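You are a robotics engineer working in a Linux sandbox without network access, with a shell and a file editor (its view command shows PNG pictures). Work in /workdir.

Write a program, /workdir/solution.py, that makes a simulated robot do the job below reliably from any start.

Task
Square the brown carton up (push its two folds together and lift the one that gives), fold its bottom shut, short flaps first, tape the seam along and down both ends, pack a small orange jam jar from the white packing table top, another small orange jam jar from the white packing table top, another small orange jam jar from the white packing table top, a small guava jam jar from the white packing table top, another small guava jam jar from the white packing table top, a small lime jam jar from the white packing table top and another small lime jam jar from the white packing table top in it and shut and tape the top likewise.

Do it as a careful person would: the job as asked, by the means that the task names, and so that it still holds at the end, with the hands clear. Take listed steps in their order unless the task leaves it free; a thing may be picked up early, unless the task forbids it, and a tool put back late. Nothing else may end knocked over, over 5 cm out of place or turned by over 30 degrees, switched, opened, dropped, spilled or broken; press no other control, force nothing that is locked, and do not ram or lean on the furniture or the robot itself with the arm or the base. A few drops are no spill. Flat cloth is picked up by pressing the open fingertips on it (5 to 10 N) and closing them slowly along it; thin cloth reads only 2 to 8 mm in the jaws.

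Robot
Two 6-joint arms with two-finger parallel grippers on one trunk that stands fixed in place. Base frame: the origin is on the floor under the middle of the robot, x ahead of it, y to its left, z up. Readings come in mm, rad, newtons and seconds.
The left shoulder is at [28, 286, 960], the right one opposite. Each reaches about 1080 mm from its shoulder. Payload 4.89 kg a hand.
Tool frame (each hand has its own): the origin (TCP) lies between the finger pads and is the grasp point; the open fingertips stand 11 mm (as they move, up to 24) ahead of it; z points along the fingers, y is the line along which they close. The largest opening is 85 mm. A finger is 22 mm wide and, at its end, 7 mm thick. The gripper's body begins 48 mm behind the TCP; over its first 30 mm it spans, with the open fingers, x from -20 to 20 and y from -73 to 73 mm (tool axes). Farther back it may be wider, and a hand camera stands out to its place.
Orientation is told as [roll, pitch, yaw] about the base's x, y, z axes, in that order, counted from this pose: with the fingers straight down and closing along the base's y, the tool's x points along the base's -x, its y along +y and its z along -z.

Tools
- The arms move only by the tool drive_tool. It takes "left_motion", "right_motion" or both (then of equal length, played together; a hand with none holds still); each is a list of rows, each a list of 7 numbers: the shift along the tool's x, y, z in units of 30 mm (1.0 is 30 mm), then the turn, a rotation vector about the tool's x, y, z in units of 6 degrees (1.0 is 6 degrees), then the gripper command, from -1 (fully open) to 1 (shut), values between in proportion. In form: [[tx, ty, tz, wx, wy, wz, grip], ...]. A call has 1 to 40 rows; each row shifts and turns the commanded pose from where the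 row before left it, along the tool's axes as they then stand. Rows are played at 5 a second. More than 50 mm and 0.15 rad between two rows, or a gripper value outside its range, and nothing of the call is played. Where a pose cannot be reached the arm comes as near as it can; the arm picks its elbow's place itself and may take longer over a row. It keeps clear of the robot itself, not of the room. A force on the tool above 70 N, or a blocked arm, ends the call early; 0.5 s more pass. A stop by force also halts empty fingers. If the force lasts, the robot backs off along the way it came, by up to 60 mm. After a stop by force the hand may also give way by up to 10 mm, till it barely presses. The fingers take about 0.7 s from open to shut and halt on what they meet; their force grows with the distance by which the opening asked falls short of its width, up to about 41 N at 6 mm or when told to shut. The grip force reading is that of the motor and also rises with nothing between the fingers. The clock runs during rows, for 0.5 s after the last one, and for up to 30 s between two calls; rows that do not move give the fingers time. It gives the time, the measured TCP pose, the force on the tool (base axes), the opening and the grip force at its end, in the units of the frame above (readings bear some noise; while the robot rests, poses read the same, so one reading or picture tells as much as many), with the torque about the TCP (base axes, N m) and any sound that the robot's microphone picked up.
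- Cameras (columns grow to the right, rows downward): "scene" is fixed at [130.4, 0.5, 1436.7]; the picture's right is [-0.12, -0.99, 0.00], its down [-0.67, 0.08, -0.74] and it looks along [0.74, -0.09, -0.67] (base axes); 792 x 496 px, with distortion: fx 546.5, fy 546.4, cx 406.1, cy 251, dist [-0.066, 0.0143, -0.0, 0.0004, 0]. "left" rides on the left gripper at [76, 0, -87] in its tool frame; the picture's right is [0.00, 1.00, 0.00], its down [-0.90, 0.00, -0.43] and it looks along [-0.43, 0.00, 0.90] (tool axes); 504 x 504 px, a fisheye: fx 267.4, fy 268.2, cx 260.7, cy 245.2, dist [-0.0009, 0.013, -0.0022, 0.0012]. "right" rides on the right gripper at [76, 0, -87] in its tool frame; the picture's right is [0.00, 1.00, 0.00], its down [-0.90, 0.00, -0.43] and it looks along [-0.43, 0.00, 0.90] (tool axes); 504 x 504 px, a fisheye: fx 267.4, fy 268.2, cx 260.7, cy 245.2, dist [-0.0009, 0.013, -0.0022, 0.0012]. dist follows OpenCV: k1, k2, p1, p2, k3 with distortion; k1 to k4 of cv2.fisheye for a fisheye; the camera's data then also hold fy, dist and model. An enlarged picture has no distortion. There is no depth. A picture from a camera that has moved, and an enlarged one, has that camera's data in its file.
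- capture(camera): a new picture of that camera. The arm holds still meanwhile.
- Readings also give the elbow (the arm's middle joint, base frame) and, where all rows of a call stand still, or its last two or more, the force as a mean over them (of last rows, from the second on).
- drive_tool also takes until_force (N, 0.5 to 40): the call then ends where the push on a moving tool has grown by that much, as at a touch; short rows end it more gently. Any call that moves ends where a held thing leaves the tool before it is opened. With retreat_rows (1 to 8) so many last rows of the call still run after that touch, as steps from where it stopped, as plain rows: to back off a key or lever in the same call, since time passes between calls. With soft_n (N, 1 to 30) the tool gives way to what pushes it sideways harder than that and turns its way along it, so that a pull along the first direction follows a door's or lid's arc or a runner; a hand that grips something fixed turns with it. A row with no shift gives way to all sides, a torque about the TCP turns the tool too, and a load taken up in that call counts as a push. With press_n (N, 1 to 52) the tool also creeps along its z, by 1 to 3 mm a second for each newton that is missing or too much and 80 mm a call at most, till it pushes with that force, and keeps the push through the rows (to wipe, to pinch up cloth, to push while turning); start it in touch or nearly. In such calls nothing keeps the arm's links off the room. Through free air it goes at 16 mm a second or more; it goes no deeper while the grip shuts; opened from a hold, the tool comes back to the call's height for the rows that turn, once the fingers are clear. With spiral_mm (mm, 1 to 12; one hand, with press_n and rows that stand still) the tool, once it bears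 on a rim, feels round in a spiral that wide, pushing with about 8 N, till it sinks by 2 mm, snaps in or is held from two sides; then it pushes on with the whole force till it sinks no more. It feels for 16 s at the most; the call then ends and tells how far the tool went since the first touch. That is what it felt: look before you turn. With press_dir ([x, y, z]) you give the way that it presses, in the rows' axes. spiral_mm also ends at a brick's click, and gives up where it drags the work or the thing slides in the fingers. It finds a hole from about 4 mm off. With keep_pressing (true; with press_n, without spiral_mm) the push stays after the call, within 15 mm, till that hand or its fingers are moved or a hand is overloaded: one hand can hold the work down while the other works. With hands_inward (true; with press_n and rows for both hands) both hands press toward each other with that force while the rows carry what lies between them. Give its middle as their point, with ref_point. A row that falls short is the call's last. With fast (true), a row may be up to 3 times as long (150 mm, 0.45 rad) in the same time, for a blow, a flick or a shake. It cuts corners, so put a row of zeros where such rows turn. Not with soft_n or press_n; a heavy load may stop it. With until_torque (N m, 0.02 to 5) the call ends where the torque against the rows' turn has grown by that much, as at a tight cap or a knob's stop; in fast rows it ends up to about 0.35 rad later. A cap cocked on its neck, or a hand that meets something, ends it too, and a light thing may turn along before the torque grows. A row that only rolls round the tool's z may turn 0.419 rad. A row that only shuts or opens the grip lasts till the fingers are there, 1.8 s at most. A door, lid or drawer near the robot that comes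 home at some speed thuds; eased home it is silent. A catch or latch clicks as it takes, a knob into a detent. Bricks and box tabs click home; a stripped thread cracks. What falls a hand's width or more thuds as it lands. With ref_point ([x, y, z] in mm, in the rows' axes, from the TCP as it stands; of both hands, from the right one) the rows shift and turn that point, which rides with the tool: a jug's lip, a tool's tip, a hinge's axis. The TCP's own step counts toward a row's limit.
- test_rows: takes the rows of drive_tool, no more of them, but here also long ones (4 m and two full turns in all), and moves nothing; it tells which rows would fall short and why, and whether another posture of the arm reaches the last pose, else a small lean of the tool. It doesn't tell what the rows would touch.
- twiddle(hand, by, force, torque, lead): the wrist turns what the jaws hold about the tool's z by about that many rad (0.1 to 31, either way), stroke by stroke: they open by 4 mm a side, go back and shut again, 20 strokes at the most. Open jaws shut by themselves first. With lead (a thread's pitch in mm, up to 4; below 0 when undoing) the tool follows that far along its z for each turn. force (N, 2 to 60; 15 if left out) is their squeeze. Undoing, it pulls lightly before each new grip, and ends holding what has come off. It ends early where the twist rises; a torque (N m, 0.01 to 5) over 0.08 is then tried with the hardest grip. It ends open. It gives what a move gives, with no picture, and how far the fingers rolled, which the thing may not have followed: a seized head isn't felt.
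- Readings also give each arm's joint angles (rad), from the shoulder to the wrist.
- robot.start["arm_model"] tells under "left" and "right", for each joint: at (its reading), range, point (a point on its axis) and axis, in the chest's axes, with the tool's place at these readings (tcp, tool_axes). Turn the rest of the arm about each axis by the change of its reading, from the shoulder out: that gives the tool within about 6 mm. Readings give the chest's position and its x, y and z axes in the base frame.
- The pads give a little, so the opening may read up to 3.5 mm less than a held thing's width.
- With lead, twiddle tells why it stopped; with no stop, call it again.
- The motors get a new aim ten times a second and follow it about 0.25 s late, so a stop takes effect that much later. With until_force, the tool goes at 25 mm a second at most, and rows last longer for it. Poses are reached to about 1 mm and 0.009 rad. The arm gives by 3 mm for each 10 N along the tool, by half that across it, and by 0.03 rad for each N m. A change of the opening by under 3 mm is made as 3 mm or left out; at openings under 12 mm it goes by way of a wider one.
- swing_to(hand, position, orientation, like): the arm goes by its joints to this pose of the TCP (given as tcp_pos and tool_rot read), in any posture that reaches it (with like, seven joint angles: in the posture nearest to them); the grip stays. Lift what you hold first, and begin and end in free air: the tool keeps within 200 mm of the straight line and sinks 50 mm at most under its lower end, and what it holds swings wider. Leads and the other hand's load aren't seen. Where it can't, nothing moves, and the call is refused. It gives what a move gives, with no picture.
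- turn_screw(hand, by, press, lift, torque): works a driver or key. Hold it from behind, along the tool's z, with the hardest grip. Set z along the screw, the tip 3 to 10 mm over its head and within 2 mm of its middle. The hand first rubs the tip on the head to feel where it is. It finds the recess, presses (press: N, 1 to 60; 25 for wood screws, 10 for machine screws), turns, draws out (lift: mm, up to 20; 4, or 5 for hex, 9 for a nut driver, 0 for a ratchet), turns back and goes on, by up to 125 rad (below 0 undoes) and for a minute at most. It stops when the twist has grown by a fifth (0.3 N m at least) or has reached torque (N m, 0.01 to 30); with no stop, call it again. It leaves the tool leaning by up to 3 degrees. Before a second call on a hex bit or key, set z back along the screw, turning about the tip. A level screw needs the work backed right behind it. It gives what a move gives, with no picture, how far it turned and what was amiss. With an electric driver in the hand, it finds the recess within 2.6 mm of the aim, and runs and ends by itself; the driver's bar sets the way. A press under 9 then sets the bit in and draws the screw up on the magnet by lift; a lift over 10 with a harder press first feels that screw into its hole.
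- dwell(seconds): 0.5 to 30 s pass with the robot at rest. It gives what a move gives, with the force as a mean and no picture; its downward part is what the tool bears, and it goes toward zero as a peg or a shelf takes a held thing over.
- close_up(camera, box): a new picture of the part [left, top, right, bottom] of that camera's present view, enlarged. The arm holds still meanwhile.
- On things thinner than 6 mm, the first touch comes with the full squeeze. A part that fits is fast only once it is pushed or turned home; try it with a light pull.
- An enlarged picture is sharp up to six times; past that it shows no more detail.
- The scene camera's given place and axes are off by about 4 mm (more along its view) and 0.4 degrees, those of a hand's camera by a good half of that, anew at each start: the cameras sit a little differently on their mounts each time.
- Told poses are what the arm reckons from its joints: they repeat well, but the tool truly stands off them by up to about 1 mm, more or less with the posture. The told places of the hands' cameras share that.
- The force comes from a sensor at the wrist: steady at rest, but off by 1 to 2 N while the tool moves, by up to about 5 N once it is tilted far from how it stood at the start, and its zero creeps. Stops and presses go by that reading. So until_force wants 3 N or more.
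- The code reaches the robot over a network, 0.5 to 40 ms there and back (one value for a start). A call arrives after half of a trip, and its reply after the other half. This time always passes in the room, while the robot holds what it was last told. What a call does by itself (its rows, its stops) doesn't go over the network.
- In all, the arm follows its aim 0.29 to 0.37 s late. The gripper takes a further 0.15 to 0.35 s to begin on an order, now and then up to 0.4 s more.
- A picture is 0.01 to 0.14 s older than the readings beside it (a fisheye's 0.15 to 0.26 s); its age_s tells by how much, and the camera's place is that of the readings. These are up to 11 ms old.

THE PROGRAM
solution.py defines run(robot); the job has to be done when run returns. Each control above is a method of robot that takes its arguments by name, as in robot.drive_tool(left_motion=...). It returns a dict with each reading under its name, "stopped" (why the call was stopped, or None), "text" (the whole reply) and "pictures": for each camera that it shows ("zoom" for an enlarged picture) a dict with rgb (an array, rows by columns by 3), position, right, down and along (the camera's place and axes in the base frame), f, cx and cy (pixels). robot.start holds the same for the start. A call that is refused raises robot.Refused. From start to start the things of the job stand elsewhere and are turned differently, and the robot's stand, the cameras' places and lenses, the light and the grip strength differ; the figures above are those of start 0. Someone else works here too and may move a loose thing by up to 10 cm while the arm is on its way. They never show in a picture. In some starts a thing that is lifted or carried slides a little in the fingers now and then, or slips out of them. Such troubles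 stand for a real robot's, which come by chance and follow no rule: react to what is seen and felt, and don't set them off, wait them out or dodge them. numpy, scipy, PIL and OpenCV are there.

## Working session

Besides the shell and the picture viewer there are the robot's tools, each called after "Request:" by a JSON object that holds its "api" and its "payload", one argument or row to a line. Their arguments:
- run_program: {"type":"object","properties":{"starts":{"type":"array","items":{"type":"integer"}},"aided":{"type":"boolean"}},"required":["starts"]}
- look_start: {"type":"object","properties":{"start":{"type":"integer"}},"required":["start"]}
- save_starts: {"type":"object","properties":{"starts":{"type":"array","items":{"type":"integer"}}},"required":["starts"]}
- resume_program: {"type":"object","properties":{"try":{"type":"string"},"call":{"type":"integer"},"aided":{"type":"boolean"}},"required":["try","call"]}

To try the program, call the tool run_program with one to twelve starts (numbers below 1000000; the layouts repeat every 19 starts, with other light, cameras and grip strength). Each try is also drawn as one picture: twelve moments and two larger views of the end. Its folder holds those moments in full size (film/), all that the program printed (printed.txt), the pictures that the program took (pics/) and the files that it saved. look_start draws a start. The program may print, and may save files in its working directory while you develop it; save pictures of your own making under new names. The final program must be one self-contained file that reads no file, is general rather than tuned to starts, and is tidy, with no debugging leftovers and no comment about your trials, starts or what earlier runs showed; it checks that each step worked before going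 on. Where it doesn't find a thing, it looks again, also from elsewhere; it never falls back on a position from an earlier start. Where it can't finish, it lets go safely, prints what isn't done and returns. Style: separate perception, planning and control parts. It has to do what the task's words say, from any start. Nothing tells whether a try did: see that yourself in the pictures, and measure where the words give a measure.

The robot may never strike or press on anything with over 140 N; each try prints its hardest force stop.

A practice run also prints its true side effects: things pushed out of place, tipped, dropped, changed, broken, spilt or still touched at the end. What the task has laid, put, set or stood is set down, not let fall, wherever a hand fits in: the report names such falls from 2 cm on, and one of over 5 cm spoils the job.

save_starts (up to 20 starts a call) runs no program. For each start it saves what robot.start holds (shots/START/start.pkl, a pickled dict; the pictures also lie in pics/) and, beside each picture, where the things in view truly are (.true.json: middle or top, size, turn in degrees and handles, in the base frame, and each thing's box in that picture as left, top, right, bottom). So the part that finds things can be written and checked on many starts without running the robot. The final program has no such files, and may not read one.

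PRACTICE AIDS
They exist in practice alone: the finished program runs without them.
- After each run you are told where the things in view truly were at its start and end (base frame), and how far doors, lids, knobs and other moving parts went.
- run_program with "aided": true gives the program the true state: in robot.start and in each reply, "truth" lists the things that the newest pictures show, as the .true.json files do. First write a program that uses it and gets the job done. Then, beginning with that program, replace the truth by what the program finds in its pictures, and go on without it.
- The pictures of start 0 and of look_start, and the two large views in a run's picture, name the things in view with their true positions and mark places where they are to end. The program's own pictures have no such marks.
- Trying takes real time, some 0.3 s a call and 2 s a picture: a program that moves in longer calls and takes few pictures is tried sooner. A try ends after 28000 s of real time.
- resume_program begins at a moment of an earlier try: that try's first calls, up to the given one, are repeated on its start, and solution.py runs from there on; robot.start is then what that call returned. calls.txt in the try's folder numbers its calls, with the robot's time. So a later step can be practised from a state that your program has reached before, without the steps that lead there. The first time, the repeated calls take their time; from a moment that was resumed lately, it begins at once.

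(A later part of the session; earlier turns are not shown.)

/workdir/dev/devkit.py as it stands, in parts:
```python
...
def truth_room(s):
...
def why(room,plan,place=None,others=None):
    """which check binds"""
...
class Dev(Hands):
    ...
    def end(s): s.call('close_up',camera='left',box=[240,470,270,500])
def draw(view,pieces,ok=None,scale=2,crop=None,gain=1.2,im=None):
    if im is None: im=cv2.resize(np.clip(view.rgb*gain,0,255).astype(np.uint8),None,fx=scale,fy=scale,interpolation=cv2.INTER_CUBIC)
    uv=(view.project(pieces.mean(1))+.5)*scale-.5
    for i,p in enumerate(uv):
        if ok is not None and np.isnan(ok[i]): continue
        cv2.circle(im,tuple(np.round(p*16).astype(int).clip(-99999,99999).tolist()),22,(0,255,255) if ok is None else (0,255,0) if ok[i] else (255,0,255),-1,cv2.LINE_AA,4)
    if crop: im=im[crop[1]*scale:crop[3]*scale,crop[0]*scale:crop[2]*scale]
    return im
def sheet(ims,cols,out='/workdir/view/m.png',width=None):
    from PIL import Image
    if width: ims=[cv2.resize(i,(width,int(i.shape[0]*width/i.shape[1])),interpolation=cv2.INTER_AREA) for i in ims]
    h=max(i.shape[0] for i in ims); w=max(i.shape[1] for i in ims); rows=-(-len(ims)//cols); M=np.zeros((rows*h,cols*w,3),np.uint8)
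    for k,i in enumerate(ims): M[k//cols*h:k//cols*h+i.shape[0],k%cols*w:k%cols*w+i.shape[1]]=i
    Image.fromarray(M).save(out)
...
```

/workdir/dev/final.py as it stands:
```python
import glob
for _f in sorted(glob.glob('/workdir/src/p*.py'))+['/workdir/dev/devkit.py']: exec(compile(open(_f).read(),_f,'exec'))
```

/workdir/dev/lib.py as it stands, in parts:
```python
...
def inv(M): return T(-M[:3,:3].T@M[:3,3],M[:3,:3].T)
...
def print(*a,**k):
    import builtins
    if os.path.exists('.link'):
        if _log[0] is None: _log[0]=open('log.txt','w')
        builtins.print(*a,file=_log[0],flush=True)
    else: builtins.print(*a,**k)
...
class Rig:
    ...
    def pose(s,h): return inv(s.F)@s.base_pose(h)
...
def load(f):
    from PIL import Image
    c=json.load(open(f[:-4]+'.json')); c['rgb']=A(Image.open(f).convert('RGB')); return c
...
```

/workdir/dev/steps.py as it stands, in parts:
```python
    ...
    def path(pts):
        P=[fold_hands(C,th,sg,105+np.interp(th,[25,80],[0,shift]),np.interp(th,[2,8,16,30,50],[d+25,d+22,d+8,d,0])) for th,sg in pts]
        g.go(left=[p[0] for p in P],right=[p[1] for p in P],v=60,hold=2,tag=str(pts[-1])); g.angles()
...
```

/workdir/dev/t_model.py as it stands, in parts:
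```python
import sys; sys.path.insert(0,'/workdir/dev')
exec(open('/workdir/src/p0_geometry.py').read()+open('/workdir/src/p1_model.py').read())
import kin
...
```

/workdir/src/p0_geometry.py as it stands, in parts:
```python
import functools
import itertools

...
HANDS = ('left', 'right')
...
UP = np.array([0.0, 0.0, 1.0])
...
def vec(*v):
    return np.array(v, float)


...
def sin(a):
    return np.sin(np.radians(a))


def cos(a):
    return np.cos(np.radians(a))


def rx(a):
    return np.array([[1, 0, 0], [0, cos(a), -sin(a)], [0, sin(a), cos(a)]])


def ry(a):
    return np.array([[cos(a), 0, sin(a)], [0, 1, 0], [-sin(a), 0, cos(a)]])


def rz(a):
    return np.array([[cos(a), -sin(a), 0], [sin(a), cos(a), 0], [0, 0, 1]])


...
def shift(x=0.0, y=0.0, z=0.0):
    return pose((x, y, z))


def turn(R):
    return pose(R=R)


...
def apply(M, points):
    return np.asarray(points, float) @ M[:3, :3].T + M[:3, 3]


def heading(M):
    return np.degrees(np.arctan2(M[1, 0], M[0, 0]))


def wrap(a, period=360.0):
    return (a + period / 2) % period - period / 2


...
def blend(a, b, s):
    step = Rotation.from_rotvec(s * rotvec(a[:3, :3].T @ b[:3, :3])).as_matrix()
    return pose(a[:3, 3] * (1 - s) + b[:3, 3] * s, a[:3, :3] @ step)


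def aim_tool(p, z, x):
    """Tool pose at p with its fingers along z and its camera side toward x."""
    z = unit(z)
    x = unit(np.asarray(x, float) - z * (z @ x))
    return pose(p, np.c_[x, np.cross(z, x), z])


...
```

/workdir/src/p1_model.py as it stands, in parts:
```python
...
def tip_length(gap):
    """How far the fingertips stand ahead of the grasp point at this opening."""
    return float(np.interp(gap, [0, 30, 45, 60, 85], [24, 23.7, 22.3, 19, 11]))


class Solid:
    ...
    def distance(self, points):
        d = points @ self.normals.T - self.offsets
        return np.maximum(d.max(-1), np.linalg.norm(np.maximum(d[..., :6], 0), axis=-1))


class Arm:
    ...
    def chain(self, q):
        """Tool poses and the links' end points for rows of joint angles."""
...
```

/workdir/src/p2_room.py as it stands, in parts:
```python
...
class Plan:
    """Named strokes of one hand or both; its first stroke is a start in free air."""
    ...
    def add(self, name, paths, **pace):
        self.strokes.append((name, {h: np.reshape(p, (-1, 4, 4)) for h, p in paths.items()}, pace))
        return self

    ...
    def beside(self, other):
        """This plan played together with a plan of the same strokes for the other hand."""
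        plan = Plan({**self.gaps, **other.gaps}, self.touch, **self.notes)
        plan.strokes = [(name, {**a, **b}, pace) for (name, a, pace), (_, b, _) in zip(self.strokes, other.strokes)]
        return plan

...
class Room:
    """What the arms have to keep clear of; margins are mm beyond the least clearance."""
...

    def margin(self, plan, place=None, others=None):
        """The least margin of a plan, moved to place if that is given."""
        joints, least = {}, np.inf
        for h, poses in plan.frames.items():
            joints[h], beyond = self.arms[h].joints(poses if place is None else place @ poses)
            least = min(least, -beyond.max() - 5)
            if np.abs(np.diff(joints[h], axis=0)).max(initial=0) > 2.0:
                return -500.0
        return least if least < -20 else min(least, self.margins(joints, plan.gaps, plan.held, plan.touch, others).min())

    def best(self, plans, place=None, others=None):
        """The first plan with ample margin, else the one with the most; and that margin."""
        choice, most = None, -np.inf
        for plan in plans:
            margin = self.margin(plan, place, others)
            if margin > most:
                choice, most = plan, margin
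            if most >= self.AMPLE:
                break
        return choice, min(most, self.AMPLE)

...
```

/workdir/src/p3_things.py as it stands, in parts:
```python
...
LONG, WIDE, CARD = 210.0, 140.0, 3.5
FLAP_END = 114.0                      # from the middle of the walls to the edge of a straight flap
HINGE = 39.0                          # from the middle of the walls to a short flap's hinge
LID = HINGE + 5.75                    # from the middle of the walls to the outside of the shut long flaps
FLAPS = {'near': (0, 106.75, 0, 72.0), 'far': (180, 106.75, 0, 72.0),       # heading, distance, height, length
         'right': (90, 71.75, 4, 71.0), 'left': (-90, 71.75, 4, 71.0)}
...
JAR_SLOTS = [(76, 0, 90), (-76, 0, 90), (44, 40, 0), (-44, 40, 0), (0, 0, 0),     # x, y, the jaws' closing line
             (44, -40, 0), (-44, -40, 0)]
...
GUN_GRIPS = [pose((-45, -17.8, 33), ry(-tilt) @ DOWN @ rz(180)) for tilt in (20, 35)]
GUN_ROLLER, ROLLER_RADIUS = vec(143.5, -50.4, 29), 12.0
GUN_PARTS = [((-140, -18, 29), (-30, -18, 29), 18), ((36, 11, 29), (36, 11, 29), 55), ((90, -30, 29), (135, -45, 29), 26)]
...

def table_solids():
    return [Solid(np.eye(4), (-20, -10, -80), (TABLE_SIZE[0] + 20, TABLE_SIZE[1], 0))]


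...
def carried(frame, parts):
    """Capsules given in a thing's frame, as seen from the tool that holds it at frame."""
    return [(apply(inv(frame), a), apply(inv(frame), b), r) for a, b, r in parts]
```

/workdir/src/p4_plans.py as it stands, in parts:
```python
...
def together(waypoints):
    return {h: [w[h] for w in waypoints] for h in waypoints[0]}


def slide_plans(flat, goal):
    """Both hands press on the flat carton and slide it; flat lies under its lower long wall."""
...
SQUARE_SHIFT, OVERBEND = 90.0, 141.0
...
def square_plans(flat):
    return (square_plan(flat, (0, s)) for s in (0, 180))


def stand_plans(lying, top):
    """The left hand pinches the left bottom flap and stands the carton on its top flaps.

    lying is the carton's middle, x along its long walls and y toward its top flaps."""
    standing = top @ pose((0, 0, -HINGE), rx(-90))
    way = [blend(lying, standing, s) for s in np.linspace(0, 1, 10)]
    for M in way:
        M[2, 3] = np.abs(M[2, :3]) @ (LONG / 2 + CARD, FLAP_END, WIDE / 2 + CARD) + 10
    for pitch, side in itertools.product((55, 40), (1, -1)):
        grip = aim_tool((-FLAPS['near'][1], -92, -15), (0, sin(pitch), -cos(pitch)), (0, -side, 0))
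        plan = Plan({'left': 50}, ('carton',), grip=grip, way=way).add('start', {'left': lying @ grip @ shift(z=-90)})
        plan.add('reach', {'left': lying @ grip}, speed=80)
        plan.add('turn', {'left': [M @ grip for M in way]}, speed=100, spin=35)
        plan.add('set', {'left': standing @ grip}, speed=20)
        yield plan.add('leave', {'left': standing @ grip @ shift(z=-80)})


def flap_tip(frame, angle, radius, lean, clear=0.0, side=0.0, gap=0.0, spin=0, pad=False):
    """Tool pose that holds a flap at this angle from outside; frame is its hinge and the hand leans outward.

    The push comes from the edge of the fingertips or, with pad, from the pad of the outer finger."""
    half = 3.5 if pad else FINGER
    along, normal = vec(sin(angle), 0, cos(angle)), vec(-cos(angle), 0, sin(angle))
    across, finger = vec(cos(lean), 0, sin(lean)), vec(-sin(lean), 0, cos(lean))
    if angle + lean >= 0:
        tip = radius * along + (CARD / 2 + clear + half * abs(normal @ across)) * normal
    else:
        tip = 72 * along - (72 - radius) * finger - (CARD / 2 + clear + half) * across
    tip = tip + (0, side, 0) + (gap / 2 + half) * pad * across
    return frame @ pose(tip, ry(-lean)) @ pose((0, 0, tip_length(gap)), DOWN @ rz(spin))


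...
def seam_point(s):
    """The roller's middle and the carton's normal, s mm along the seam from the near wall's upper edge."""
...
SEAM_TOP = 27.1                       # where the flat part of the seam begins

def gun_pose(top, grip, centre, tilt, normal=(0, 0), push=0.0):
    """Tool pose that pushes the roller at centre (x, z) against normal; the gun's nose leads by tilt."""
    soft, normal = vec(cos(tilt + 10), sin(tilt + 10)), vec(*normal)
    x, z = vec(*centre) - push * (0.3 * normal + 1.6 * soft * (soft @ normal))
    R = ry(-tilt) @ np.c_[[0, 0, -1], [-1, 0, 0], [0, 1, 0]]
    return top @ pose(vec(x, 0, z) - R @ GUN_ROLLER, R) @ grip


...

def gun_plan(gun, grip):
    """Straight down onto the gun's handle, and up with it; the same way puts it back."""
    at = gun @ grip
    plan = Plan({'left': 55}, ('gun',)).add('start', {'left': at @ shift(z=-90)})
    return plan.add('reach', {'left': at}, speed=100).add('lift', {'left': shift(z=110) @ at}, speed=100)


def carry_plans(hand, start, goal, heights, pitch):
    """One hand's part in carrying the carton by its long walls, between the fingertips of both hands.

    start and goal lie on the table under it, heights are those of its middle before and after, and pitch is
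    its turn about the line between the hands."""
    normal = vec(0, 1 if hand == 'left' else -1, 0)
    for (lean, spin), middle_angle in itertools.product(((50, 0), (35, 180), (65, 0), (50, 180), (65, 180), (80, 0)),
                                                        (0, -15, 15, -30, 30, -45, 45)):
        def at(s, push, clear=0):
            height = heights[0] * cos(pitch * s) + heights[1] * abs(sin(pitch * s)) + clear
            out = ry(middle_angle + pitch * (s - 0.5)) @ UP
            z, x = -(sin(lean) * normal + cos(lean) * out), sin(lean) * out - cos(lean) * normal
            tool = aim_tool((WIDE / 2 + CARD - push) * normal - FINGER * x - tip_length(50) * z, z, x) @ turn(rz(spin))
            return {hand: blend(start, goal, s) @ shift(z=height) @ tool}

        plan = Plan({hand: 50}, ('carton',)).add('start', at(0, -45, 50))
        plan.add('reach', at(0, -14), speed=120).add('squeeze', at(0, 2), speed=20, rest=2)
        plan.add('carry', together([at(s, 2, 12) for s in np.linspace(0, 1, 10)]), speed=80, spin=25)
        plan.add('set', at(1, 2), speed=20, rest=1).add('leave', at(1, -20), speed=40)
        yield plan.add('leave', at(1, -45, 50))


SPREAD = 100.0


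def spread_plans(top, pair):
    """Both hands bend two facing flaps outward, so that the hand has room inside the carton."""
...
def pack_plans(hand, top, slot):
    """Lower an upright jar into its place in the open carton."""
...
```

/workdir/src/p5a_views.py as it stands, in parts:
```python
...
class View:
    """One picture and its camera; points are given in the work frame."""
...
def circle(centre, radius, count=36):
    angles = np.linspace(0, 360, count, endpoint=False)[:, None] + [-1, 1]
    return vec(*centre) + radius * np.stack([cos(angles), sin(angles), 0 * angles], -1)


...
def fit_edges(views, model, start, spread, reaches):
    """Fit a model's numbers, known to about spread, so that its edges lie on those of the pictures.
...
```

View /workdir/view/m.png

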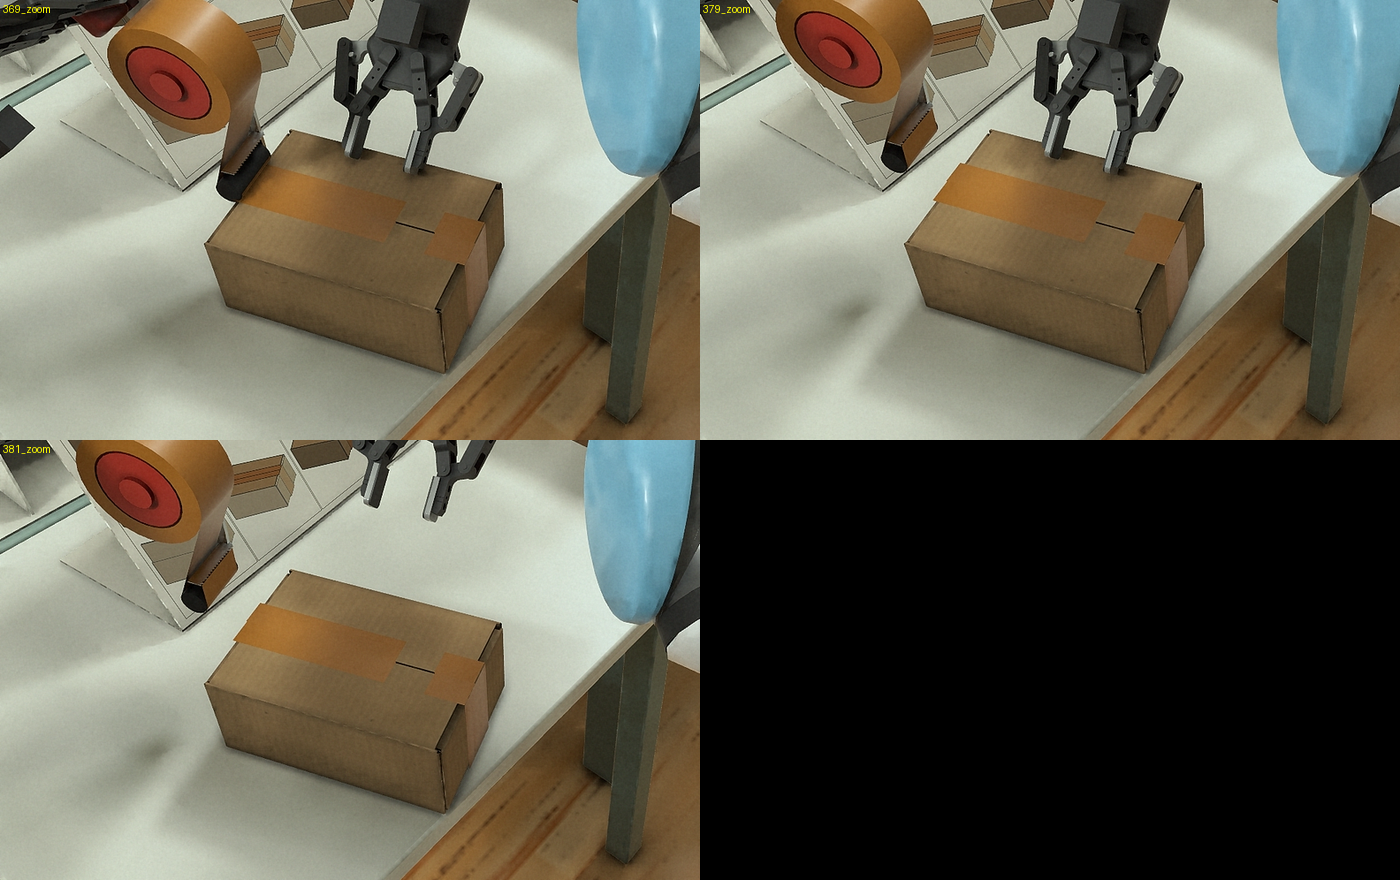

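```bash
cd /workdir && cat runs/041*/pics/356_left.json; echo; sed -n 1,30p dev/lib.py | head -40; cat > dev/t_hand.py <<'E'
import sys; sys.path.insert(0,'/workdir/dev')
from final import *
d=glob.glob('/workdir/runs/041*')[0]
grip=pose((-44.6,-17,33.7),GUN_GRIPS[0][:3,:3])
def view(n):
    p=LIB.load(f'{d}/pics/{n}_left.png'); cam=pose(p['position'],np.c_[p['right'],p['down'],p['along']])
    tool=cam@inv(pose(CAMERA_AT,CAMERA_AXES)); return View(p,tool@inv(grip))
v=view(352)
def model(x,eye=None):
    if eye is not None: return np.ones(48+48+16,bool)
    return np.concatenate([circle((x[0],x[1],x[2]),x[3],48),circle((x[0],x[1],x[2]+x[5]),x[4],48),circle((x[0],x[1],x[2]+x[7]),x[6],16)])
x,ok=fit_edges([v],model,vec(35.6,9.3,52,52.5,35.5,0,13.7,3.7),vec(4,4,4,.01,3,2,2,2),(8,4,2,1.5)); print(x,np.nanmean(ok))
R=model(x); ims=[draw(v,R,ok[0],crop=(60,0,380,280))]
for n in (356,360,365,368,373,378):
    v=view(n); best=None
    def slip(y): c=vec(-44.6,-17,29); return pose(c+y[3:],Rotation.from_rotvec(np.radians(y[:3])).as_matrix())@pose(-c)
    for a in (0,4,8):
        y,ok=fit_edges([v],lambda y,eye=None:apply(slip(y),R) if eye is None else np.ones(len(R),bool),vec(0,a,0,0,0,0),vec(1,5,1,3,1,1),(10,5,3,1.5))
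        if best is None or np.nanmean(ok)>best[0]: best=(np.nanmean(ok),y,ok)
    print(n,best[1],round(best[0],2),apply(slip(best[1]),GUN_ROLLER)-GUN_ROLLER); ims.append(draw(v,apply(slip(best[1]),R),best[2][0],crop=(60,0,380,280)))
sheet([ims[i] for i in (0,1,4,6)],2)
E
python3 dev/t_hand.py
```

```text
{"position": [407.7, -63.2, 928.9], "right": [0.4218, 0.9067, 0.0054], "down": [-0.0856, 0.0339, 0.9958], "along": [0.9026, -0.4204, 0.092], "f": 267.4, "cx": 260.7, "cy": 245.2, "fy": 268.2, "dist": [-0.0009, 0.013, -0.0022, 0.0012], "model": "fisheye", "age_s": 0.228}
import numpy as np, json, pickle, os
from scipy.spatial.transform import Rotation as Rot
R0=np.diag([-1.,1.,-1.])
A=np.array
def rx(d): return Rot.from_euler('x',d,degrees=True).as_matrix()
def ry(d): return Rot.from_euler('y',d,degrees=True).as_matrix()
def rz(d): return Rot.from_euler('z',d,degrees=True).as_matrix()
def unit(v): v=A(v,float); return v/np.linalg.norm(v)
def T(p=(0,0,0),R=np.eye(3)):
    M=np.eye(4); M[:3,:3]=R; M[:3,3]=p; return M
def inv(M): return T(-M[:3,:3].T@M[:3,3],M[:3,:3].T)
def ap(M,p): return A(p,float)@M[:3,:3].T+M[:3,3]
def tool(p,z,y=None,x=None):
    z=unit(z)
    if y is not None: y=A(y,float); y=unit(y-z*(y@z)); x=np.cross(y,z)
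    else: x=A(x,float); x=unit(x-z*(x@z)); y=np.cross(z,x)
    return T(p,np.c_[x,y,z])
def down(p,yaw): return T(p,rz(yaw)@R0)
def rv(R): return Rot.from_matrix(R).as_rotvec()
def mr(v): return Rot.from_rotvec(v).as_matrix()
def lerp(a,b,s): return T(a[:3,3]*(1-s)+b[:3,3]*s, a[:3,:3]@mr(s*rv(a[:3,:3].T@b[:3,:3])))
def grip_of(gap): return float(np.clip(1-2*gap/85.,-1,1))
H=('left','right')
np.set_printoptions(precision=1,suppress=True,linewidth=200)
_log=[None]
def print(*a,**k):
    import builtins
    if os.path.exists('.link'):
        if _log[0] is None: _log[0]=open('log.txt','w')
        builtins.print(*a,file=_log[0],flush=True)
[36.8  9.4 52.8 52.5 36.7 -1.8 13.8  3.3] 0.9642857142857143
356 [-0.7  6.2 -0.1  2.4 -0.   0.3] 0.94 [  1.2  -0.6 -19.6]
360 [-0.3  6.8  0.2  2.5  0.2  1. ] 0.91 [  1.2   0.6 -21.3]
365 [-0.3  7.2  0.1  2.6  0.1  1.1] 0.94 [  1.2   0.4 -22.4]
368 [0.7 7.3 0.3 2.7 0.3 0.6] 0.91 [  1.3   1.3 -23.6]
373 [ 0.7  7.3 -0.2  2.9 -0.   0.6] 0.92 [  1.3  -0.4 -23.6]
378 [ 0.6  7.2 -0.5  3.1 -0.2  0.5] 0.96 [  1.3  -1.7 -23.6]
```

View /workdir/view/m.png

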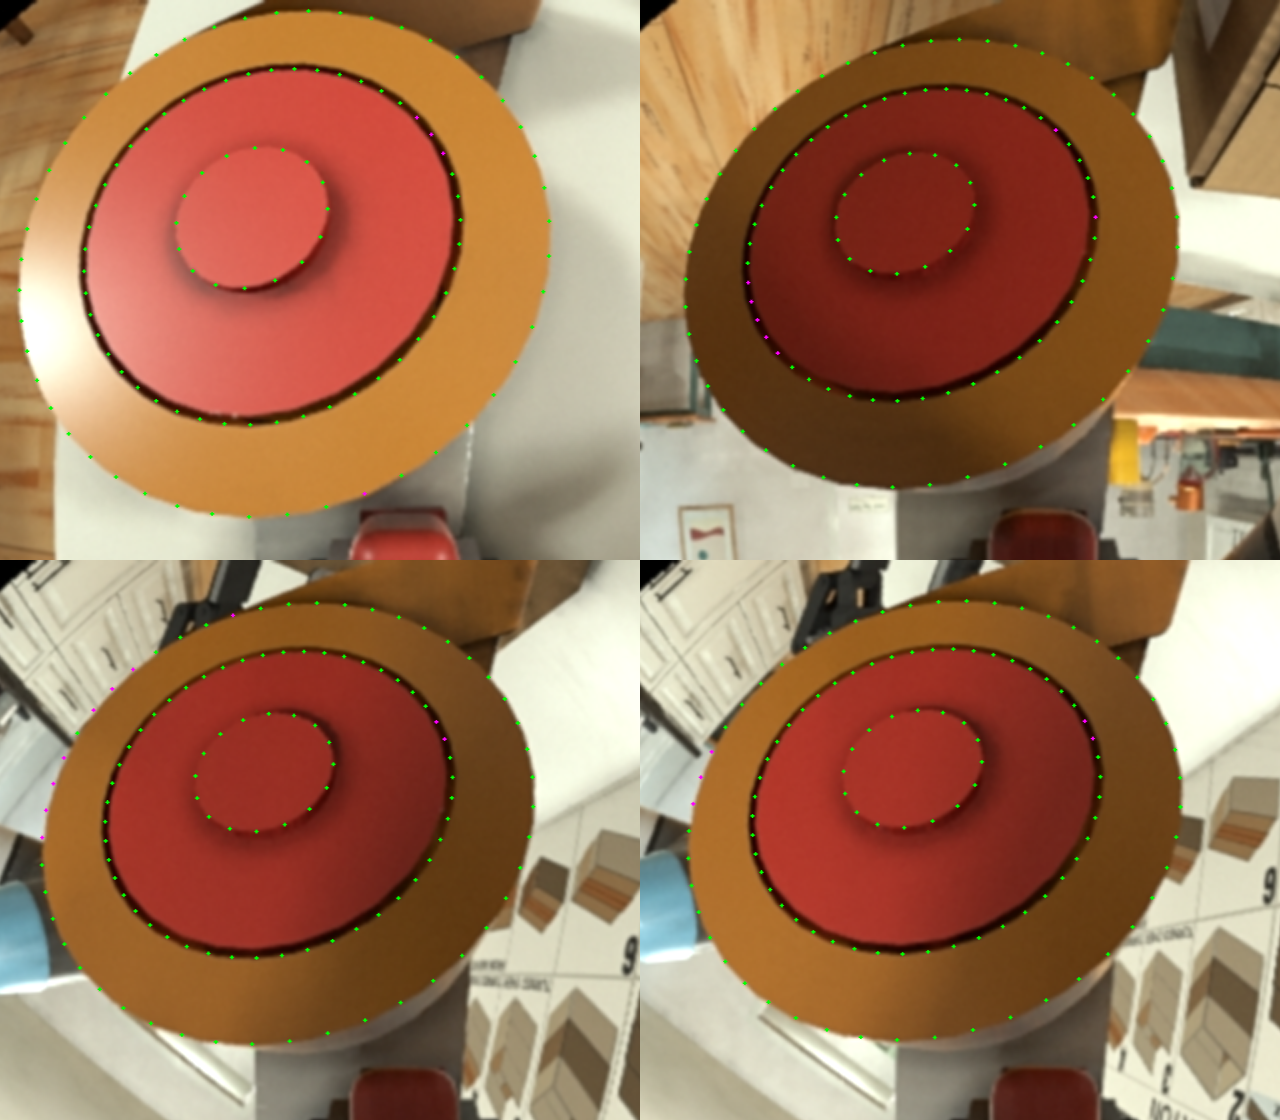

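```bash
cd /workdir
python3 - <<'E'
p='/workdir/src/p3_things.py'; s=open(p).read()
s=s.replace("vec(143.5, -50.4, 29)","vec(141.5, -50.4, 29)")
s=s.replace('''def table_solids():''','''def outline(low, high):
    """Points along the twelve edges of a box."""
    grid = np.array(list(itertools.product(*[np.linspace(a, b, int((b - a) / 22) + 2) for a, b in zip(low, high)])))
    return grid[(np.isclose(grid, low) | np.isclose(grid, high)).sum(1) >= 2]


OUTSIDE = vec(LONG / 2 + CARD, WIDE / 2 + CARD)
FLAT_OUTLINE = outline((-LONG / 2, -FLAP_END, 0), (LONG / 2 + WIDE, FLAP_END, 12))
TUBE_OUTLINE = outline((-OUTSIDE[0] - 6, -FLAP_END, -OUTSIDE[1]), (OUTSIDE[0] + 6, FLAP_END, OUTSIDE[1]))
BOX_OUTLINE = outline((*-OUTSIDE, -FLAP_END), (*OUTSIDE, LID))
BOTTOM_UP, UPRIGHT = shift(z=FLAP_END + HINGE), shift(z=LID + HINGE)     # from the table to the upper short hinges


def table_solids():''')
open(p,'w').write(s)

p='/workdir/src/p2_room.py'; s=open(p).read()
s=s.replace('''    def margin(self, plan, place=None, others=None):''','''    def without(self, *names):
        room = copy.copy(self)
        room.solids = {name: solids for name, solids in self.solids.items() if name not in names}
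        return room

    def clearance(self, points):
        """The margin of points of the carton from the other things on and round the table."""
        solids = itertools.chain(*self.without('table', 'carton').solids.values())
        return min(solid.distance(points).min() for solid in solids) - 5

    def margin(self, plan, place=None, others=None):''')
s=s.replace('''    def best(self, plans, place=None, others=None):''','''    def best(self, plans, place=None, others=None):''')
open(p,'w').write(s)
p='/workdir/src/p0_geometry.py'; s=open(p).read()
s=s.replace("import functools\n","import copy\nimport functools\n"); open(p,'w').write(s)

p='/workdir/src/p4_plans.py'; s=open(p).read()
old=s[s.index("def stand_plans"):s.index("def flap_tip")]
new='''def lying_middle(flat, corner=85.0):
    """The middle of the squared carton: x along its long walls, y toward its top flaps."""
    return flat @ shift(WIDE / 2 * cos(corner), 0, CARD + WIDE / 2 * sin(corner))


def stand_way(lying, place):
    """The poses that the carton's middle passes as it is stood on its top flaps."""
    way = [blend(lying, place @ pose((0, 0, FLAP_END), rx(-90)), s) for s in np.linspace(0, 1, 10)]
    for M in way:
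        M[2, 3] = np.abs(M[2, :3]) @ (OUTSIDE[0], FLAP_END, OUTSIDE[1]) + 10
    return way


def stand_plans(lying, place, corner=85.0):
    """The left hand pinches the left bottom flap and stands the carton on its top flaps."""
    way = stand_way(lying, place)
    standing = shift(z=-10) @ way[-1]
    flap = pose((-FLAPS['near'][1], 0, 0), ry(90 - corner))
    for pitch, side in itertools.product((55, 40, 70), (1, -1)):
        grip = flap @ aim_tool((0, -92, -15), (0, sin(pitch), -cos(pitch)), (0, -side, 0))
        plan = Plan({'left': 50}, ('carton',), grip=grip).add('start', {'left': lying @ grip @ shift(z=-90)})
        plan.add('reach', {'left': lying @ grip}, speed=80)
        plan.add('turn', {'left': [M @ grip for M in way]}, speed=100, spin=35)
        plan.add('set', {'left': standing @ grip}, speed=20)
        yield plan.add('leave', {'left': standing @ grip @ shift(z=-80)})


'''
s=s.replace(old,new)
old=s[s.index("def gun_pose"):s.index("def gun_plan")]
new='''def roller_give(tilt, normal):
    """How far the roller yields for each newton that pushes it along normal; most of it is a turn of the wrist."""
    soft, normal = vec(cos(tilt + 10), sin(tilt + 10)), vec(*normal)
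    return 0.3 * normal + 1.6 * soft * (soft @ normal)


def gun_pose(top, grip, centre, tilt, normal=(0, 0), push=0.0):
    """Tool pose that pushes the roller at centre (x, z) against normal; the gun's nose leads by tilt."""
    x, z = vec(*centre) - push * roller_give(tilt, normal)
    R = ry(-tilt) @ np.c_[[0, 0, -1], [-1, 0, 0], [0, 1, 0]]
    return top @ pose(vec(x, 0, z) - R @ GUN_ROLLER, R) @ grip


ROLLER_PUSHES = {'on': (0, (-1, 0), 4.0), 'top': (-33, (0, 1), 7.0), 'round': (-48, (1, 0), 4.5)}   # tilt, normal, newtons
CUT_TILTS = (-44, -40, -36, -32)


def tape_plan(top, grip):
    """The left hand rolls the tape up the near wall, along the seam and down the far wall, and cuts it."""
    first, flat, last = (push for _, _, push in ROLLER_PUSHES.values())

    def along(s, push=None):
        centre, normal = seam_point(s)
        push = np.interp(s, [10, 28], [first, flat]) if push is None else push
        return gun_pose(top, grip, centre, np.interp(s, [-25, 10, 40, 150, 240], [0, -25, -35, -35, -42]), normal, push)

    def wall(z, push=last, tilt=-48):
        return gun_pose(top, grip, (LONG / 2 + CARD + ROLLER_RADIUS, z), tilt, (1, 0), push)

    plan = Plan({'left': 22}, ('carton',), {'left': carried(grip, GUN_PARTS)})
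    plan.add('start', {'left': pose(top[:3, :3] @ (-35, 0, 25)) @ along(-38, -6)})
    plan.add('near', {'left': along(-38, -6)}, rest=2).add('on', {'left': along(-38)}, speed=20, rest=2)
    plan.add('up', {'left': [along(s) for s in (-28, -20, -14, -8, *np.arange(-4, 29, 2.5))]}, speed=35, spin=15)
    plan.add('top', {'left': along(34)}, speed=20, spin=15, rest=2).add('join', {'left': along(48)}, speed=20, rest=1)
    plan.add('along', {'left': [along(s) for s in np.linspace(60, SEAM_TOP + LONG, 8)]}, speed=40, spin=15, rest=1)
    plan.add('over', {'left': [gun_pose(top, grip, c, -42) for c in ((123, 24), (132, 12))] + [wall(-8, -5, -44)]}, speed=40)
    plan.add('round', {'left': wall(-8)}, speed=20, rest=2).add('down', {'left': wall(-52)}, speed=22, rest=1)
    for tilt in CUT_TILTS:
        plan.add(f'cut {tilt}', {'left': wall(-52, tilt=tilt)}, speed=40, spin=15, rest=1)
    away = pose(top[:3, :3] @ (22, 0, 0)) @ wall(-52, tilt=-38)
    return plan.add('leave', {'left': away}, speed=30).add('leave', {'left': shift(z=90) @ away}, speed=100)


'''
s=s.replace(old,new)
old=s[s.index("def carry_plans"):s.index("SPREAD = ")]
new='''class Carry:
    """One lift of the carton whose bottom is shut; start and goal lie on the table under its middle.

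    It is tipped from one pitch to another: 0 is bottom up, a quarter turn either way is on end, a half turn is upright."""

    def __init__(self, start, goal, pitches):
        self.start, self.goal, self.pitches = start, goal, pitches

    def middle(self, s, clear=0.0):
        """The frame of the carton's middle, not tipped, and its pitch, at this share of the way."""
        pitch = np.interp(s, [0, 1], self.pitches)
        return blend(self.start, self.goal, s) @ shift(z=clear - (BOX_OUTLINE @ ry(pitch)[2]).min()), pitch

    def swept(self):
        middles = [self.middle(s, 12) for s in np.linspace(0.1, 1, 7)]
        return np.vstack([apply(M @ turn(ry(pitch)), BOX_OUTLINE) for M, pitch in middles])

    def plans(self, hand):
        """One hand's part: the carton is held by its long walls, between the fingertips of both hands."""
        normal = vec(0, 1 if hand == 'left' else -1, 0)
        first, last, way = self.middle(0), self.middle(1), [self.middle(s, 12) for s in np.linspace(0, 1, 10)]
        for (lean, spin), offset in itertools.product(((50, 0), (35, 180), (65, 0), (50, 180), (65, 180), (80, 0)),
                                                      (0, -15, 15, -30, 30, -45, 45)):
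            z, x = -(sin(lean) * normal + cos(lean) * UP), sin(lean) * UP - cos(lean) * normal
            tool = aim_tool(OUTSIDE[1] * normal - FINGER * x - tip_length(50) * z, z, x) @ turn(rz(spin))

            def at(middle, push, clear=0):
                frame, pitch = middle
                return {hand: frame @ pose(clear * UP - push * normal, ry(offset + pitch - np.mean(self.pitches))) @ tool}

            plan = Plan({hand: 50}, ('carton',)).add('start', at(first, -45, 50))
            plan.add('reach', at(first, -14), speed=120).add('squeeze', at(first, 2), speed=20, rest=2)
            plan.add('carry', together([at(middle, 2) for middle in way]), speed=80, spin=25)
            plan.add('set', at(last, 2), speed=20, rest=1).add('leave', at(last, -20), speed=40)
            yield plan.add('leave', at(last, -45, 50))


'''
s=s.replace(old,new)
open(p,'w').write(s)
E
cat > src/p4b_layout.py <<'E'


# ----------------------------------------------------------------------------
# Planning: where on the table each stage takes place
# ----------------------------------------------------------------------------

def roomiest(choices, stages):
    """The first choice that leaves every stage ample margin, else the one whose tightest stage has the most."""
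    stages, choice, most = list(stages), None, -np.inf
    for candidate in choices:
        least = Room.AMPLE
        for i, stage in enumerate(stages):
            least = min(least, stage(candidate))
            if least <= max(most, -40):
                stages.insert(0, stages.pop(i))
                break
        else:
            choice, most = candidate, least
            if most >= Room.AMPLE:
                break
    return choice, most


def apart(a, b):
    """How unlike two places on the table are, in mm; a degree counts as two."""
    return np.linalg.norm(a[:2, 3] - b[:2, 3]) + 2 * abs(wrap(heading(a) - heading(b)))


class Layout:
    """Places are frames on the table under the carton's middle, with x along the seam and away from the robot."""

    def __init__(self, room):
        self.room, self.chest = room, room.arms['left'].chest

    def places(self, angle):
        """Places along the table's front, first those before the robot with the seam at this angle to its gaze."""
        found = []
        for turned, u, back in itertools.product(range(-30, 31, 10), range(220, 541, 30), (0, 20, 45, 75)):
            direction = heading(self.chest) + angle + turned
            v = np.abs(rz(direction)[1, :2]) @ OUTSIDE - 6 + back
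            aside = apply(inv(self.chest), (u, v, 0))[1]
            found.append((abs(turned) * 3 + abs(aside) / 2 + abs(back - 20), pose((u, v, 0), rz(direction))))
        return [place for _, place in sorted(found, key=lambda f: f[0])]

    def stage(self, plans, *gone):
        plans, room = list(plans), self.room.without('carton', *gone)
        return lambda place: room.best(plans, place)[1]

    def closing(self, top, opened, *gone):
        """The stages of folding and taping one end."""
        tapes = [[self.stage([tape_plan(top, drooped(grip, a))], 'gun', *gone) for a in (0, 7)] for grip in GUN_GRIPS]
        return [lambda place: self.room.clearance(apply(place, BOX_OUTLINE + (0, 0, FLAP_END))) - 5,
                lambda place: max(min(stage(place) for stage in both) for both in tapes),
                *[self.stage(plans(top, opened), *gone) for plans in (right_flap_plans, left_flap_plans, short_flap_plans)]]

    def holding(self, pitch):
        return [self.stage(Carry(np.eye(4), np.eye(4), (pitch, pitch)).plans(h)) for h in HANDS]

    def bottom_place(self, flat):
        stages = [*self.closing(BOTTOM_UP, 0), *self.holding(0), lambda place: self.squaring_place(flat, place)[1]]
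        return roomiest(self.places(60), stages)

    def top_place(self):
        spreads = [self.stage(spread_plans(UPRIGHT, pair)) for pair in SPREAD_PAIRS]
        packs = [self.stage(pack_plans('right', UPRIGHT, slot), 'jars') for slot in JAR_SLOTS]
        return roomiest(self.places(60), [*self.closing(UPRIGHT, SPREAD_REST, 'jars'), *spreads, *self.holding(180), *packs])

    def standing(self, lying, place, corner=85.0):
        """The best way to stand the carton at place, either way round, and its margin."""
        found = []
        for goal in (place, place @ turn(rz(180))):
            plan, margin = self.room.best(stand_plans(lying, goal, corner))
            swept = np.vstack([apply(M, TUBE_OUTLINE) for M in stand_way(lying, goal)[1:]])
            found.append((plan, min(margin, self.room.clearance(swept))))
        return max(found, key=lambda f: f[1])

    def squaring_place(self, flat, place):
        """Where to square the flat carton, from where it can be stood at place; it stays if there is room."""
        def borne(goal):
            return apply(goal, [(-LONG / 2, -50, 0), (LONG / 2 + WIDE, -50, 0)])[:, 1].min() + 10

        def free(goal):
            return min((self.room.clearance(apply(blend(flat, goal, s), FLAT_OUTLINE)) + 8) / s - 8 for s in (0.2, 0.4, 0.7, 1))

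        def slid(goal):
            return Room.AMPLE if goal is flat else self.room.best(slide_plans(flat, goal))[1]

        def stood(goal):
            return self.standing(lying_middle(goal @ shift(SQUARE_SHIFT)), place)[1]

        goals = [pose((u, v, 0), rz(a)) for u in range(220, 401, 30) for v in range(80, 231, 30) for a in range(-30, 31, 15)]
        goals = [flat] + sorted(goals, key=lambda goal: apart(flat, goal))
        return roomiest(goals, [borne, free, self.stage(square_plans(np.eye(4))), slid, stood])

    def carrying(self, carry):
        """The plan of both hands for one lift, and its margin."""
        margin = self.room.clearance(carry.swept())
        if margin < -20:
            return None, margin
        plan = Plan.beside(*[self.room.best(carry.plans(h))[0] for h in HANDS])
        return plan, min(margin, self.room.margin(plan))

    def turning(self, start, goal):
        """The lifts that take the carton from bottom up at start to upright at goal, and their margin."""
        def choices():
            for detours in ((0, 0), (1, 1)):
                for between, way in itertools.product(self.places(30)[:60], (-90, 90)):
                    first = [(start, 0)] + [(between, 0)] * detours[0]
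                    stops = first + [(between, way)] + [(between, 2 * way)] * detours[1] + [(goal, 2 * way)]
                    yield [Carry(a, b, (p, q)) for (a, p), (b, q) in zip(stops, stops[1:])]

        return roomiest(choices(), [lambda lifts, i=i: self.carrying(lifts[i % len(lifts)])[1] for i in (1, 2, 0, 3)])
E
python3 - <<'E'
p='/workdir/src/p4_plans.py'; s=open(p).read()
s=s.replace("SPREAD = 100.0\n","SPREAD, SPREAD_REST = 100.0, 52.0     # how far the top flaps are bent outward, and about where they then stay\nSPREAD_PAIRS = (('left', 'right'), ('near', 'far'))\n")
s=s.replace('''def gun_plan(gun, grip):''','''def drooped(grip, angle):
    """The grip on the gun after its nose has sunk in the jaws."""
    return pose(grip[:3, 3], ry(-angle) @ grip[:3, :3])


def gun_plan(gun, grip):''')
open(p,'w').write(s)
E
grep -n "spread_plans" runs/033*/solution.py runs/034*/solution.py
cat > dev/t_lay.py <<'E'
import sys,time; sys.path.insert(0,'/workdir/dev')
from final import *
def d(M): return 'None' if M is None else f'({M[0,3]:.0f},{M[1,3]:.0f},{heading(M):.0f})'
for s in map(int,sys.argv[2:]):
    F,room,gun,flat,jars=truth_room(s); L=Layout(room); o=f'{s} flat{d(flat)}'; t=time.time()
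    if 'b' in sys.argv[1]:
        b,m=L.bottom_place(flat); o+=f' bottom{d(b)} {m:.0f} [{time.time()-t:.0f}s]'; t=time.time()
        if b is not None: q,m=L.squaring_place(flat,b); o+=f' square{d(q)} {m:.0f}'; t=time.time()
    if 't' in sys.argv[1]: tp,m=L.top_place(); o+=f' top{d(tp)} {m:.0f} [{time.time()-t:.0f}s]'; t=time.time()
    if 'f' in sys.argv[1] and b is not None and tp is not None:
        c,m=L.turning(b,tp); o+=f' turn {len(c or [])} {d(c and c[0].goal)} {c and c[-1].pitches[1]} {m:.0f} [{time.time()-t:.0f}s]'
    builtins.print(o,flush=True)
E
export OMP_NUM_THREADS=1 OPENBLAS_NUM_THREADS=1; (timeout 500 python3 dev/t_lay.py btf 12 0 & timeout 500 python3 dev/t_lay.py btf 8 3; wait)
```

```text
runs/033_start12/solution.py:13:            plan=m.choose(spread_plans(top,pair),'spread'); log(why(room,plan)); m.begin(plan); g.play(plan,'lower')
```

```bash
cd /workdir && sed -n 8,16p runs/033_start12/solution.py; cat > dev/t_prof.py <<'E'
import sys,time; sys.path.insert(0,'/workdir/dev')
from final import *
F,room,gun,flat,jars=truth_room(12); L=Layout(room)
def T(n,f):
    t=time.time(); r=f(); builtins.print(n,r,f'{time.time()-t:.2f}s',flush=True); return r
P=pose((300,121,0),rz(110))
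S=L.closing(BOTTOM_UP,0)+L.holding(0)
for i,s in enumerate(S): T(i,lambda:s(P))
for g in (flat,pose((280,140,0)),pose((250,140,0),rz(15)),pose((280,110,0),rz(-15))):
    T('sq',lambda:[why(room,p) for p in square_plans(g)])
    T('slide',lambda:[why(room,p) for p in slide_plans(flat,g)])
    T('stand',lambda:L.standing(lying_middle(g@shift(90)),P)[1])
    T('  ',lambda:[[why(room,p) for p in stand_plans(lying_middle(g@shift(90)),Q)] for Q in (P,P@turn(rz(180)))])
c=Carry(P,pose((340,150,0),rz(70)),(0,0)); T('carry',lambda:L.carrying(c)[1])
c=Carry(pose((340,150,0),rz(70)),pose((340,150,0),rz(70)),(0,-90)); T('carry',lambda:L.carrying(c)[1])
c=Carry(P,pose((340,150,0),rz(70)),(0,-90)); T('carry',lambda:L.carrying(c)[1])
E
export OMP_NUM_THREADS=1 OPENBLAS_NUM_THREADS=1; timeout 300 python3 dev/t_prof.py
```

```text
        c,yaw,_=g.place(); R=rz(wrap(yaw-110,180)+110); return pose(c*(1,1,0)+R@(0,71.75,0)+(0,0,83.75),R)
    try:
        top=pose((299.5,120.8,83.75),rz(110))
        room.solids['carton']=carton_solids(top)
        for pair in (('near','far'),('left','right')):
            plan=m.choose(spread_plans(top,pair),'spread'); log(why(room,plan)); m.begin(plan); g.play(plan,'lower')
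            P=plan.strokes[2][1]
            for i in (0,4,7): g.move({h:p[i:{0:4,4:7,7:10}[i]] for h,p in P.items()},speed=50,rest=8*(i==7)); g.angles()
            look(); g.play(plan,'leave'); look()
0 45.846357814122456 0.00s
1 15.0 0.02s
2 15.0 0.01s
3 15.0 0.00s
4 13.94234130785091 0.15s
5 15.0 0.01s
6 15.0 0.00s
sq ['r jars -11', 'r jars -11'] 0.05s
slide ['r jars 60', 'r jars 51', 'l lim6 10', 'l lim6 10'] 0.03s
stand 12.016946967941166 0.02s
   [['l jump -500', 'l self -14', 'l jump -500', 'l self 11', 'l jump -500', 'l self -36'], ['l self 12', 'l jump -500', 'l reach -25', 'l jump -500', 'l self -6', 'l jump -500']] 0.05s
sq ['l gun 1', 'l gun 1'] 0.05s
slide ['l gun 54', 'r jars 51', 'l lim6 10', 'l lim6 10'] 0.03s
stand 15.0 0.02s
   [['l jump -500', 'l self -3', 'l jump -500', 'l self 22', 'l jump -500', 'l self -27'], ['l self 13', 'l jump -500', 'l reach -25', 'l jump -500', 'l self -6', 'l jump -500']] 0.05s
sq ['l gun -11', 'l gun -11'] 0.05s
slide ['l gun 35', 'l gun 35', 'l lim6 10', 'l lim6 10'] 0.03s
stand 12.215915363761454 0.02s
   [['l jump -500', 'l self -14', 'l jump -500', 'l self 11', 'l jump -500', 'l self -36'], ['l self 12', 'l jump -500', 'l reach -25', 'l jump -500', 'l self -6', 'l jump -500']] 0.05s
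sq ['l gun 1', 'l gun 1'] 0.04s
slide ['l gun 55', 'r jars 51', 'l lim6 10', 'l lim6 10'] 0.03s
stand 15.0 0.01s
   [['l jump -500', 'l self 6', 'l jump -500', 'l table 35', 'l jump -500', 'l self -20'], ['l self 16', 'l jump -500', 'l reach -25', 'l jump -500', 'l self -8', 'l jump -500']] 0.05s
carry 33.095405616899825 0.02s
carry 28.81216373083737 0.01s
carry 35.499999999999986 0.03s
```

```bash
cd /workdir && python3 - <<'E'
p='/workdir/src/p4b_layout.py'; s=open(p).read()
s=s.replace("if least <= max(most, -40):","if least <= max(min(most + 1.5, Room.AMPLE - 0.01), -30):")
old=s[s.index("    def bottom_place"):s.index("    def top_place")]
new='''    def bottom_place(self, flat, corner=85.0):
        """Where to fold and tape the bottom, if the carton is squared at flat."""
        lying = lying_middle(flat, corner)
        stages = [*self.closing(BOTTOM_UP, 0), *self.holding(0), lambda place: self.standing(lying, place, corner)[1]]
        return roomiest(self.places(60), stages)

'''
s=s.replace(old,new)
s=s.replace('''    def squaring_place(self, flat, place):
        """Where to square the flat carton, from where it can be stood at place; it stays if there is room."""''','''    def squaring_place(self, flat):
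        """Where to square the flat carton; it stays if there is room."""''')
s=s.replace('''        def stood(goal):
            return self.standing(lying_middle(goal @ shift(SQUARE_SHIFT)), place)[1]

''','')
s=s.replace("slid, stood])","slid])")
s=s.replace("for u in range(220, 401, 30) for v in range(80, 231, 30) for a in range(-30, 31, 15)]","for u in range(230, 391, 20) for v in range(70, 231, 20) for a in range(-30, 31, 10)]")
open(p,'w').write(s)
p='/workdir/src/p4_plans.py'; s=open(p).read()
s=s.replace("SPREAD_PAIRS = (('left', 'right'), ('near', 'far'))","SPREAD_PAIRS = (('near', 'far'), ('left', 'right'))")
s=s.replace("itertools.product((55, 40, 70), (1, -1))","itertools.product((55, 40), (-1, 1))")
open(p,'w').write(s)
E
cat > dev/t_lay.py <<'E'
import sys,time; sys.path.insert(0,'/workdir/dev')
from final import *
def d(M): return 'None' if M is None else f'({M[0,3]:.0f},{M[1,3]:.0f},{heading(M):.0f})'
for s in map(int,sys.argv[2:]):
    F,room,gun,flat,jars=truth_room(s); L=Layout(room); o=f'{s} flat{d(flat)}'; t=time.time()
    def lap():
        global t
        r=f'[{time.time()-t:.0f}s]'; t=time.time(); return r
    q,m=L.squaring_place(flat); o+=f' square{d(q)} {m:.0f} {lap()}'
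    if 'b' in sys.argv[1] and q is not None: b,m=L.bottom_place(q@shift(90)); o+=f' bottom{d(b)} {m:.0f} {lap()}'
    if 't' in sys.argv[1]: tp,m=L.top_place(); o+=f' top{d(tp)} {m:.0f} {lap()}'
    if 'f' in sys.argv[1] and b is not None and tp is not None:
        c,m=L.turning(b,tp); o+=f' turn {len(c or [])} {d(c and c[0].goal)} {c and c[-1].pitches[1]} {m:.0f} {lap()}'
    builtins.print(o,flush=True)
E
export OMP_NUM_THREADS=1 OPENBLAS_NUM_THREADS=1; (timeout 560 python3 dev/t_lay.py btf 12 0 1 2 4 5 6 7 9 13 & timeout 560 python3 dev/t_lay.py btf 8 3 10 11 14 15 16 17 18; wait)
```

```text
12 flat(314,106,10) square(290,110,30) 5 [7s] bottom(310,138,105) 14 [37s] top(340,118,105) 14 [4s] turn 4 (370,143,65) 180 15 [18s]
8 flat(305,183,0) square(310,110,30) 8 [9s] bottom(280,132,150) -6 [5s] top(310,195,140) 5 [32s] turn 4 (280,141,110) -180 4 [38s]
0 flat(307,171,5) square(290,90,20) 11 [8s] bottom(370,108,85) 13 [15s] top(310,108,95) 6 [3s] turn 4 (430,118,75) 180 15 [15s]
3 flat(307,247,-1) square(310,230,-10) -19 [5s] bottom(430,108,85) 14 [20s] top(370,108,95) 14 [4s] turn 2 (340,138,75) 180 14 [26s]
1 flat(309,147,-3) square(290,150,0) 1 [6s] bottom(280,138,105) 14 [39s] top(280,138,105) 14 [4s] turn 2 (310,138,75) -180 15 [2s]
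10 flat(332,184,-6) square(310,90,30) 4 [8s] bottom(400,118,105) 14 [34s] top(310,123,115) 7 [6s] turn 4 (400,138,75) 180 13 [32s]
2 flat(328,116,1) square(310,170,-30) 6 [5s] bottom(460,108,95) 14 [35s] top(430,118,105) 13 [4s] turn 2 (400,138,75) 180 14 [21s]
4 flat(314,109,-7) square(290,130,-10) 0 [5s] bottom(370,128,95) 14 [31s] top(340,118,105) 14 [5s] turn 4 (400,138,75) 180 14 [31s]
11 flat(344,128,-4) square(310,110,30) 12 [8s] bottom(430,138,105) 14 [50s] top(400,118,105) 14 [4s] turn 2 (370,138,75) 180 14 [37s]
5 flat(313,159,23) square(310,130,20) 4 [6s] bottom(250,128,95) 13 [6s] top(370,118,105) 14 [4s] turn 4 (370,138,75) 180 15 [20s]
6 flat(342,183,19) square(310,190,-30) 2 [7s] bottom(310,128,95) 13 [26s] top(370,108,95) 14 [5s] turn 4 (400,138,75) 180 14 [32s]
14 flat(310,161,-4) square(290,70,10) 1 [8s] bottom(340,138,105) 13 [42s] top(370,118,105) 14 [5s] turn 4 (400,138,75) 180 14 [34s]
7 flat(310,241,-12) square(270,150,10) -0 [5s] bottom(370,108,95) 14 [23s] top(400,108,95) 14 [5s] turn 2 (370,138,75) 180 15 [4s]
15 flat(312,110,24) square(312,110,24) 9 [8s] bottom(430,138,105) 13 [44s] top(430,123,115) 14 [5s] turn 2 (400,138,75) 180 14 [25s]
9 flat(336,135,-8) square(310,130,30) 14 [7s] bottom(430,138,105) 14 [48s] top(430,138,105) 14 [4s] turn 2 (340,118,75) -180 15 [7s]
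```

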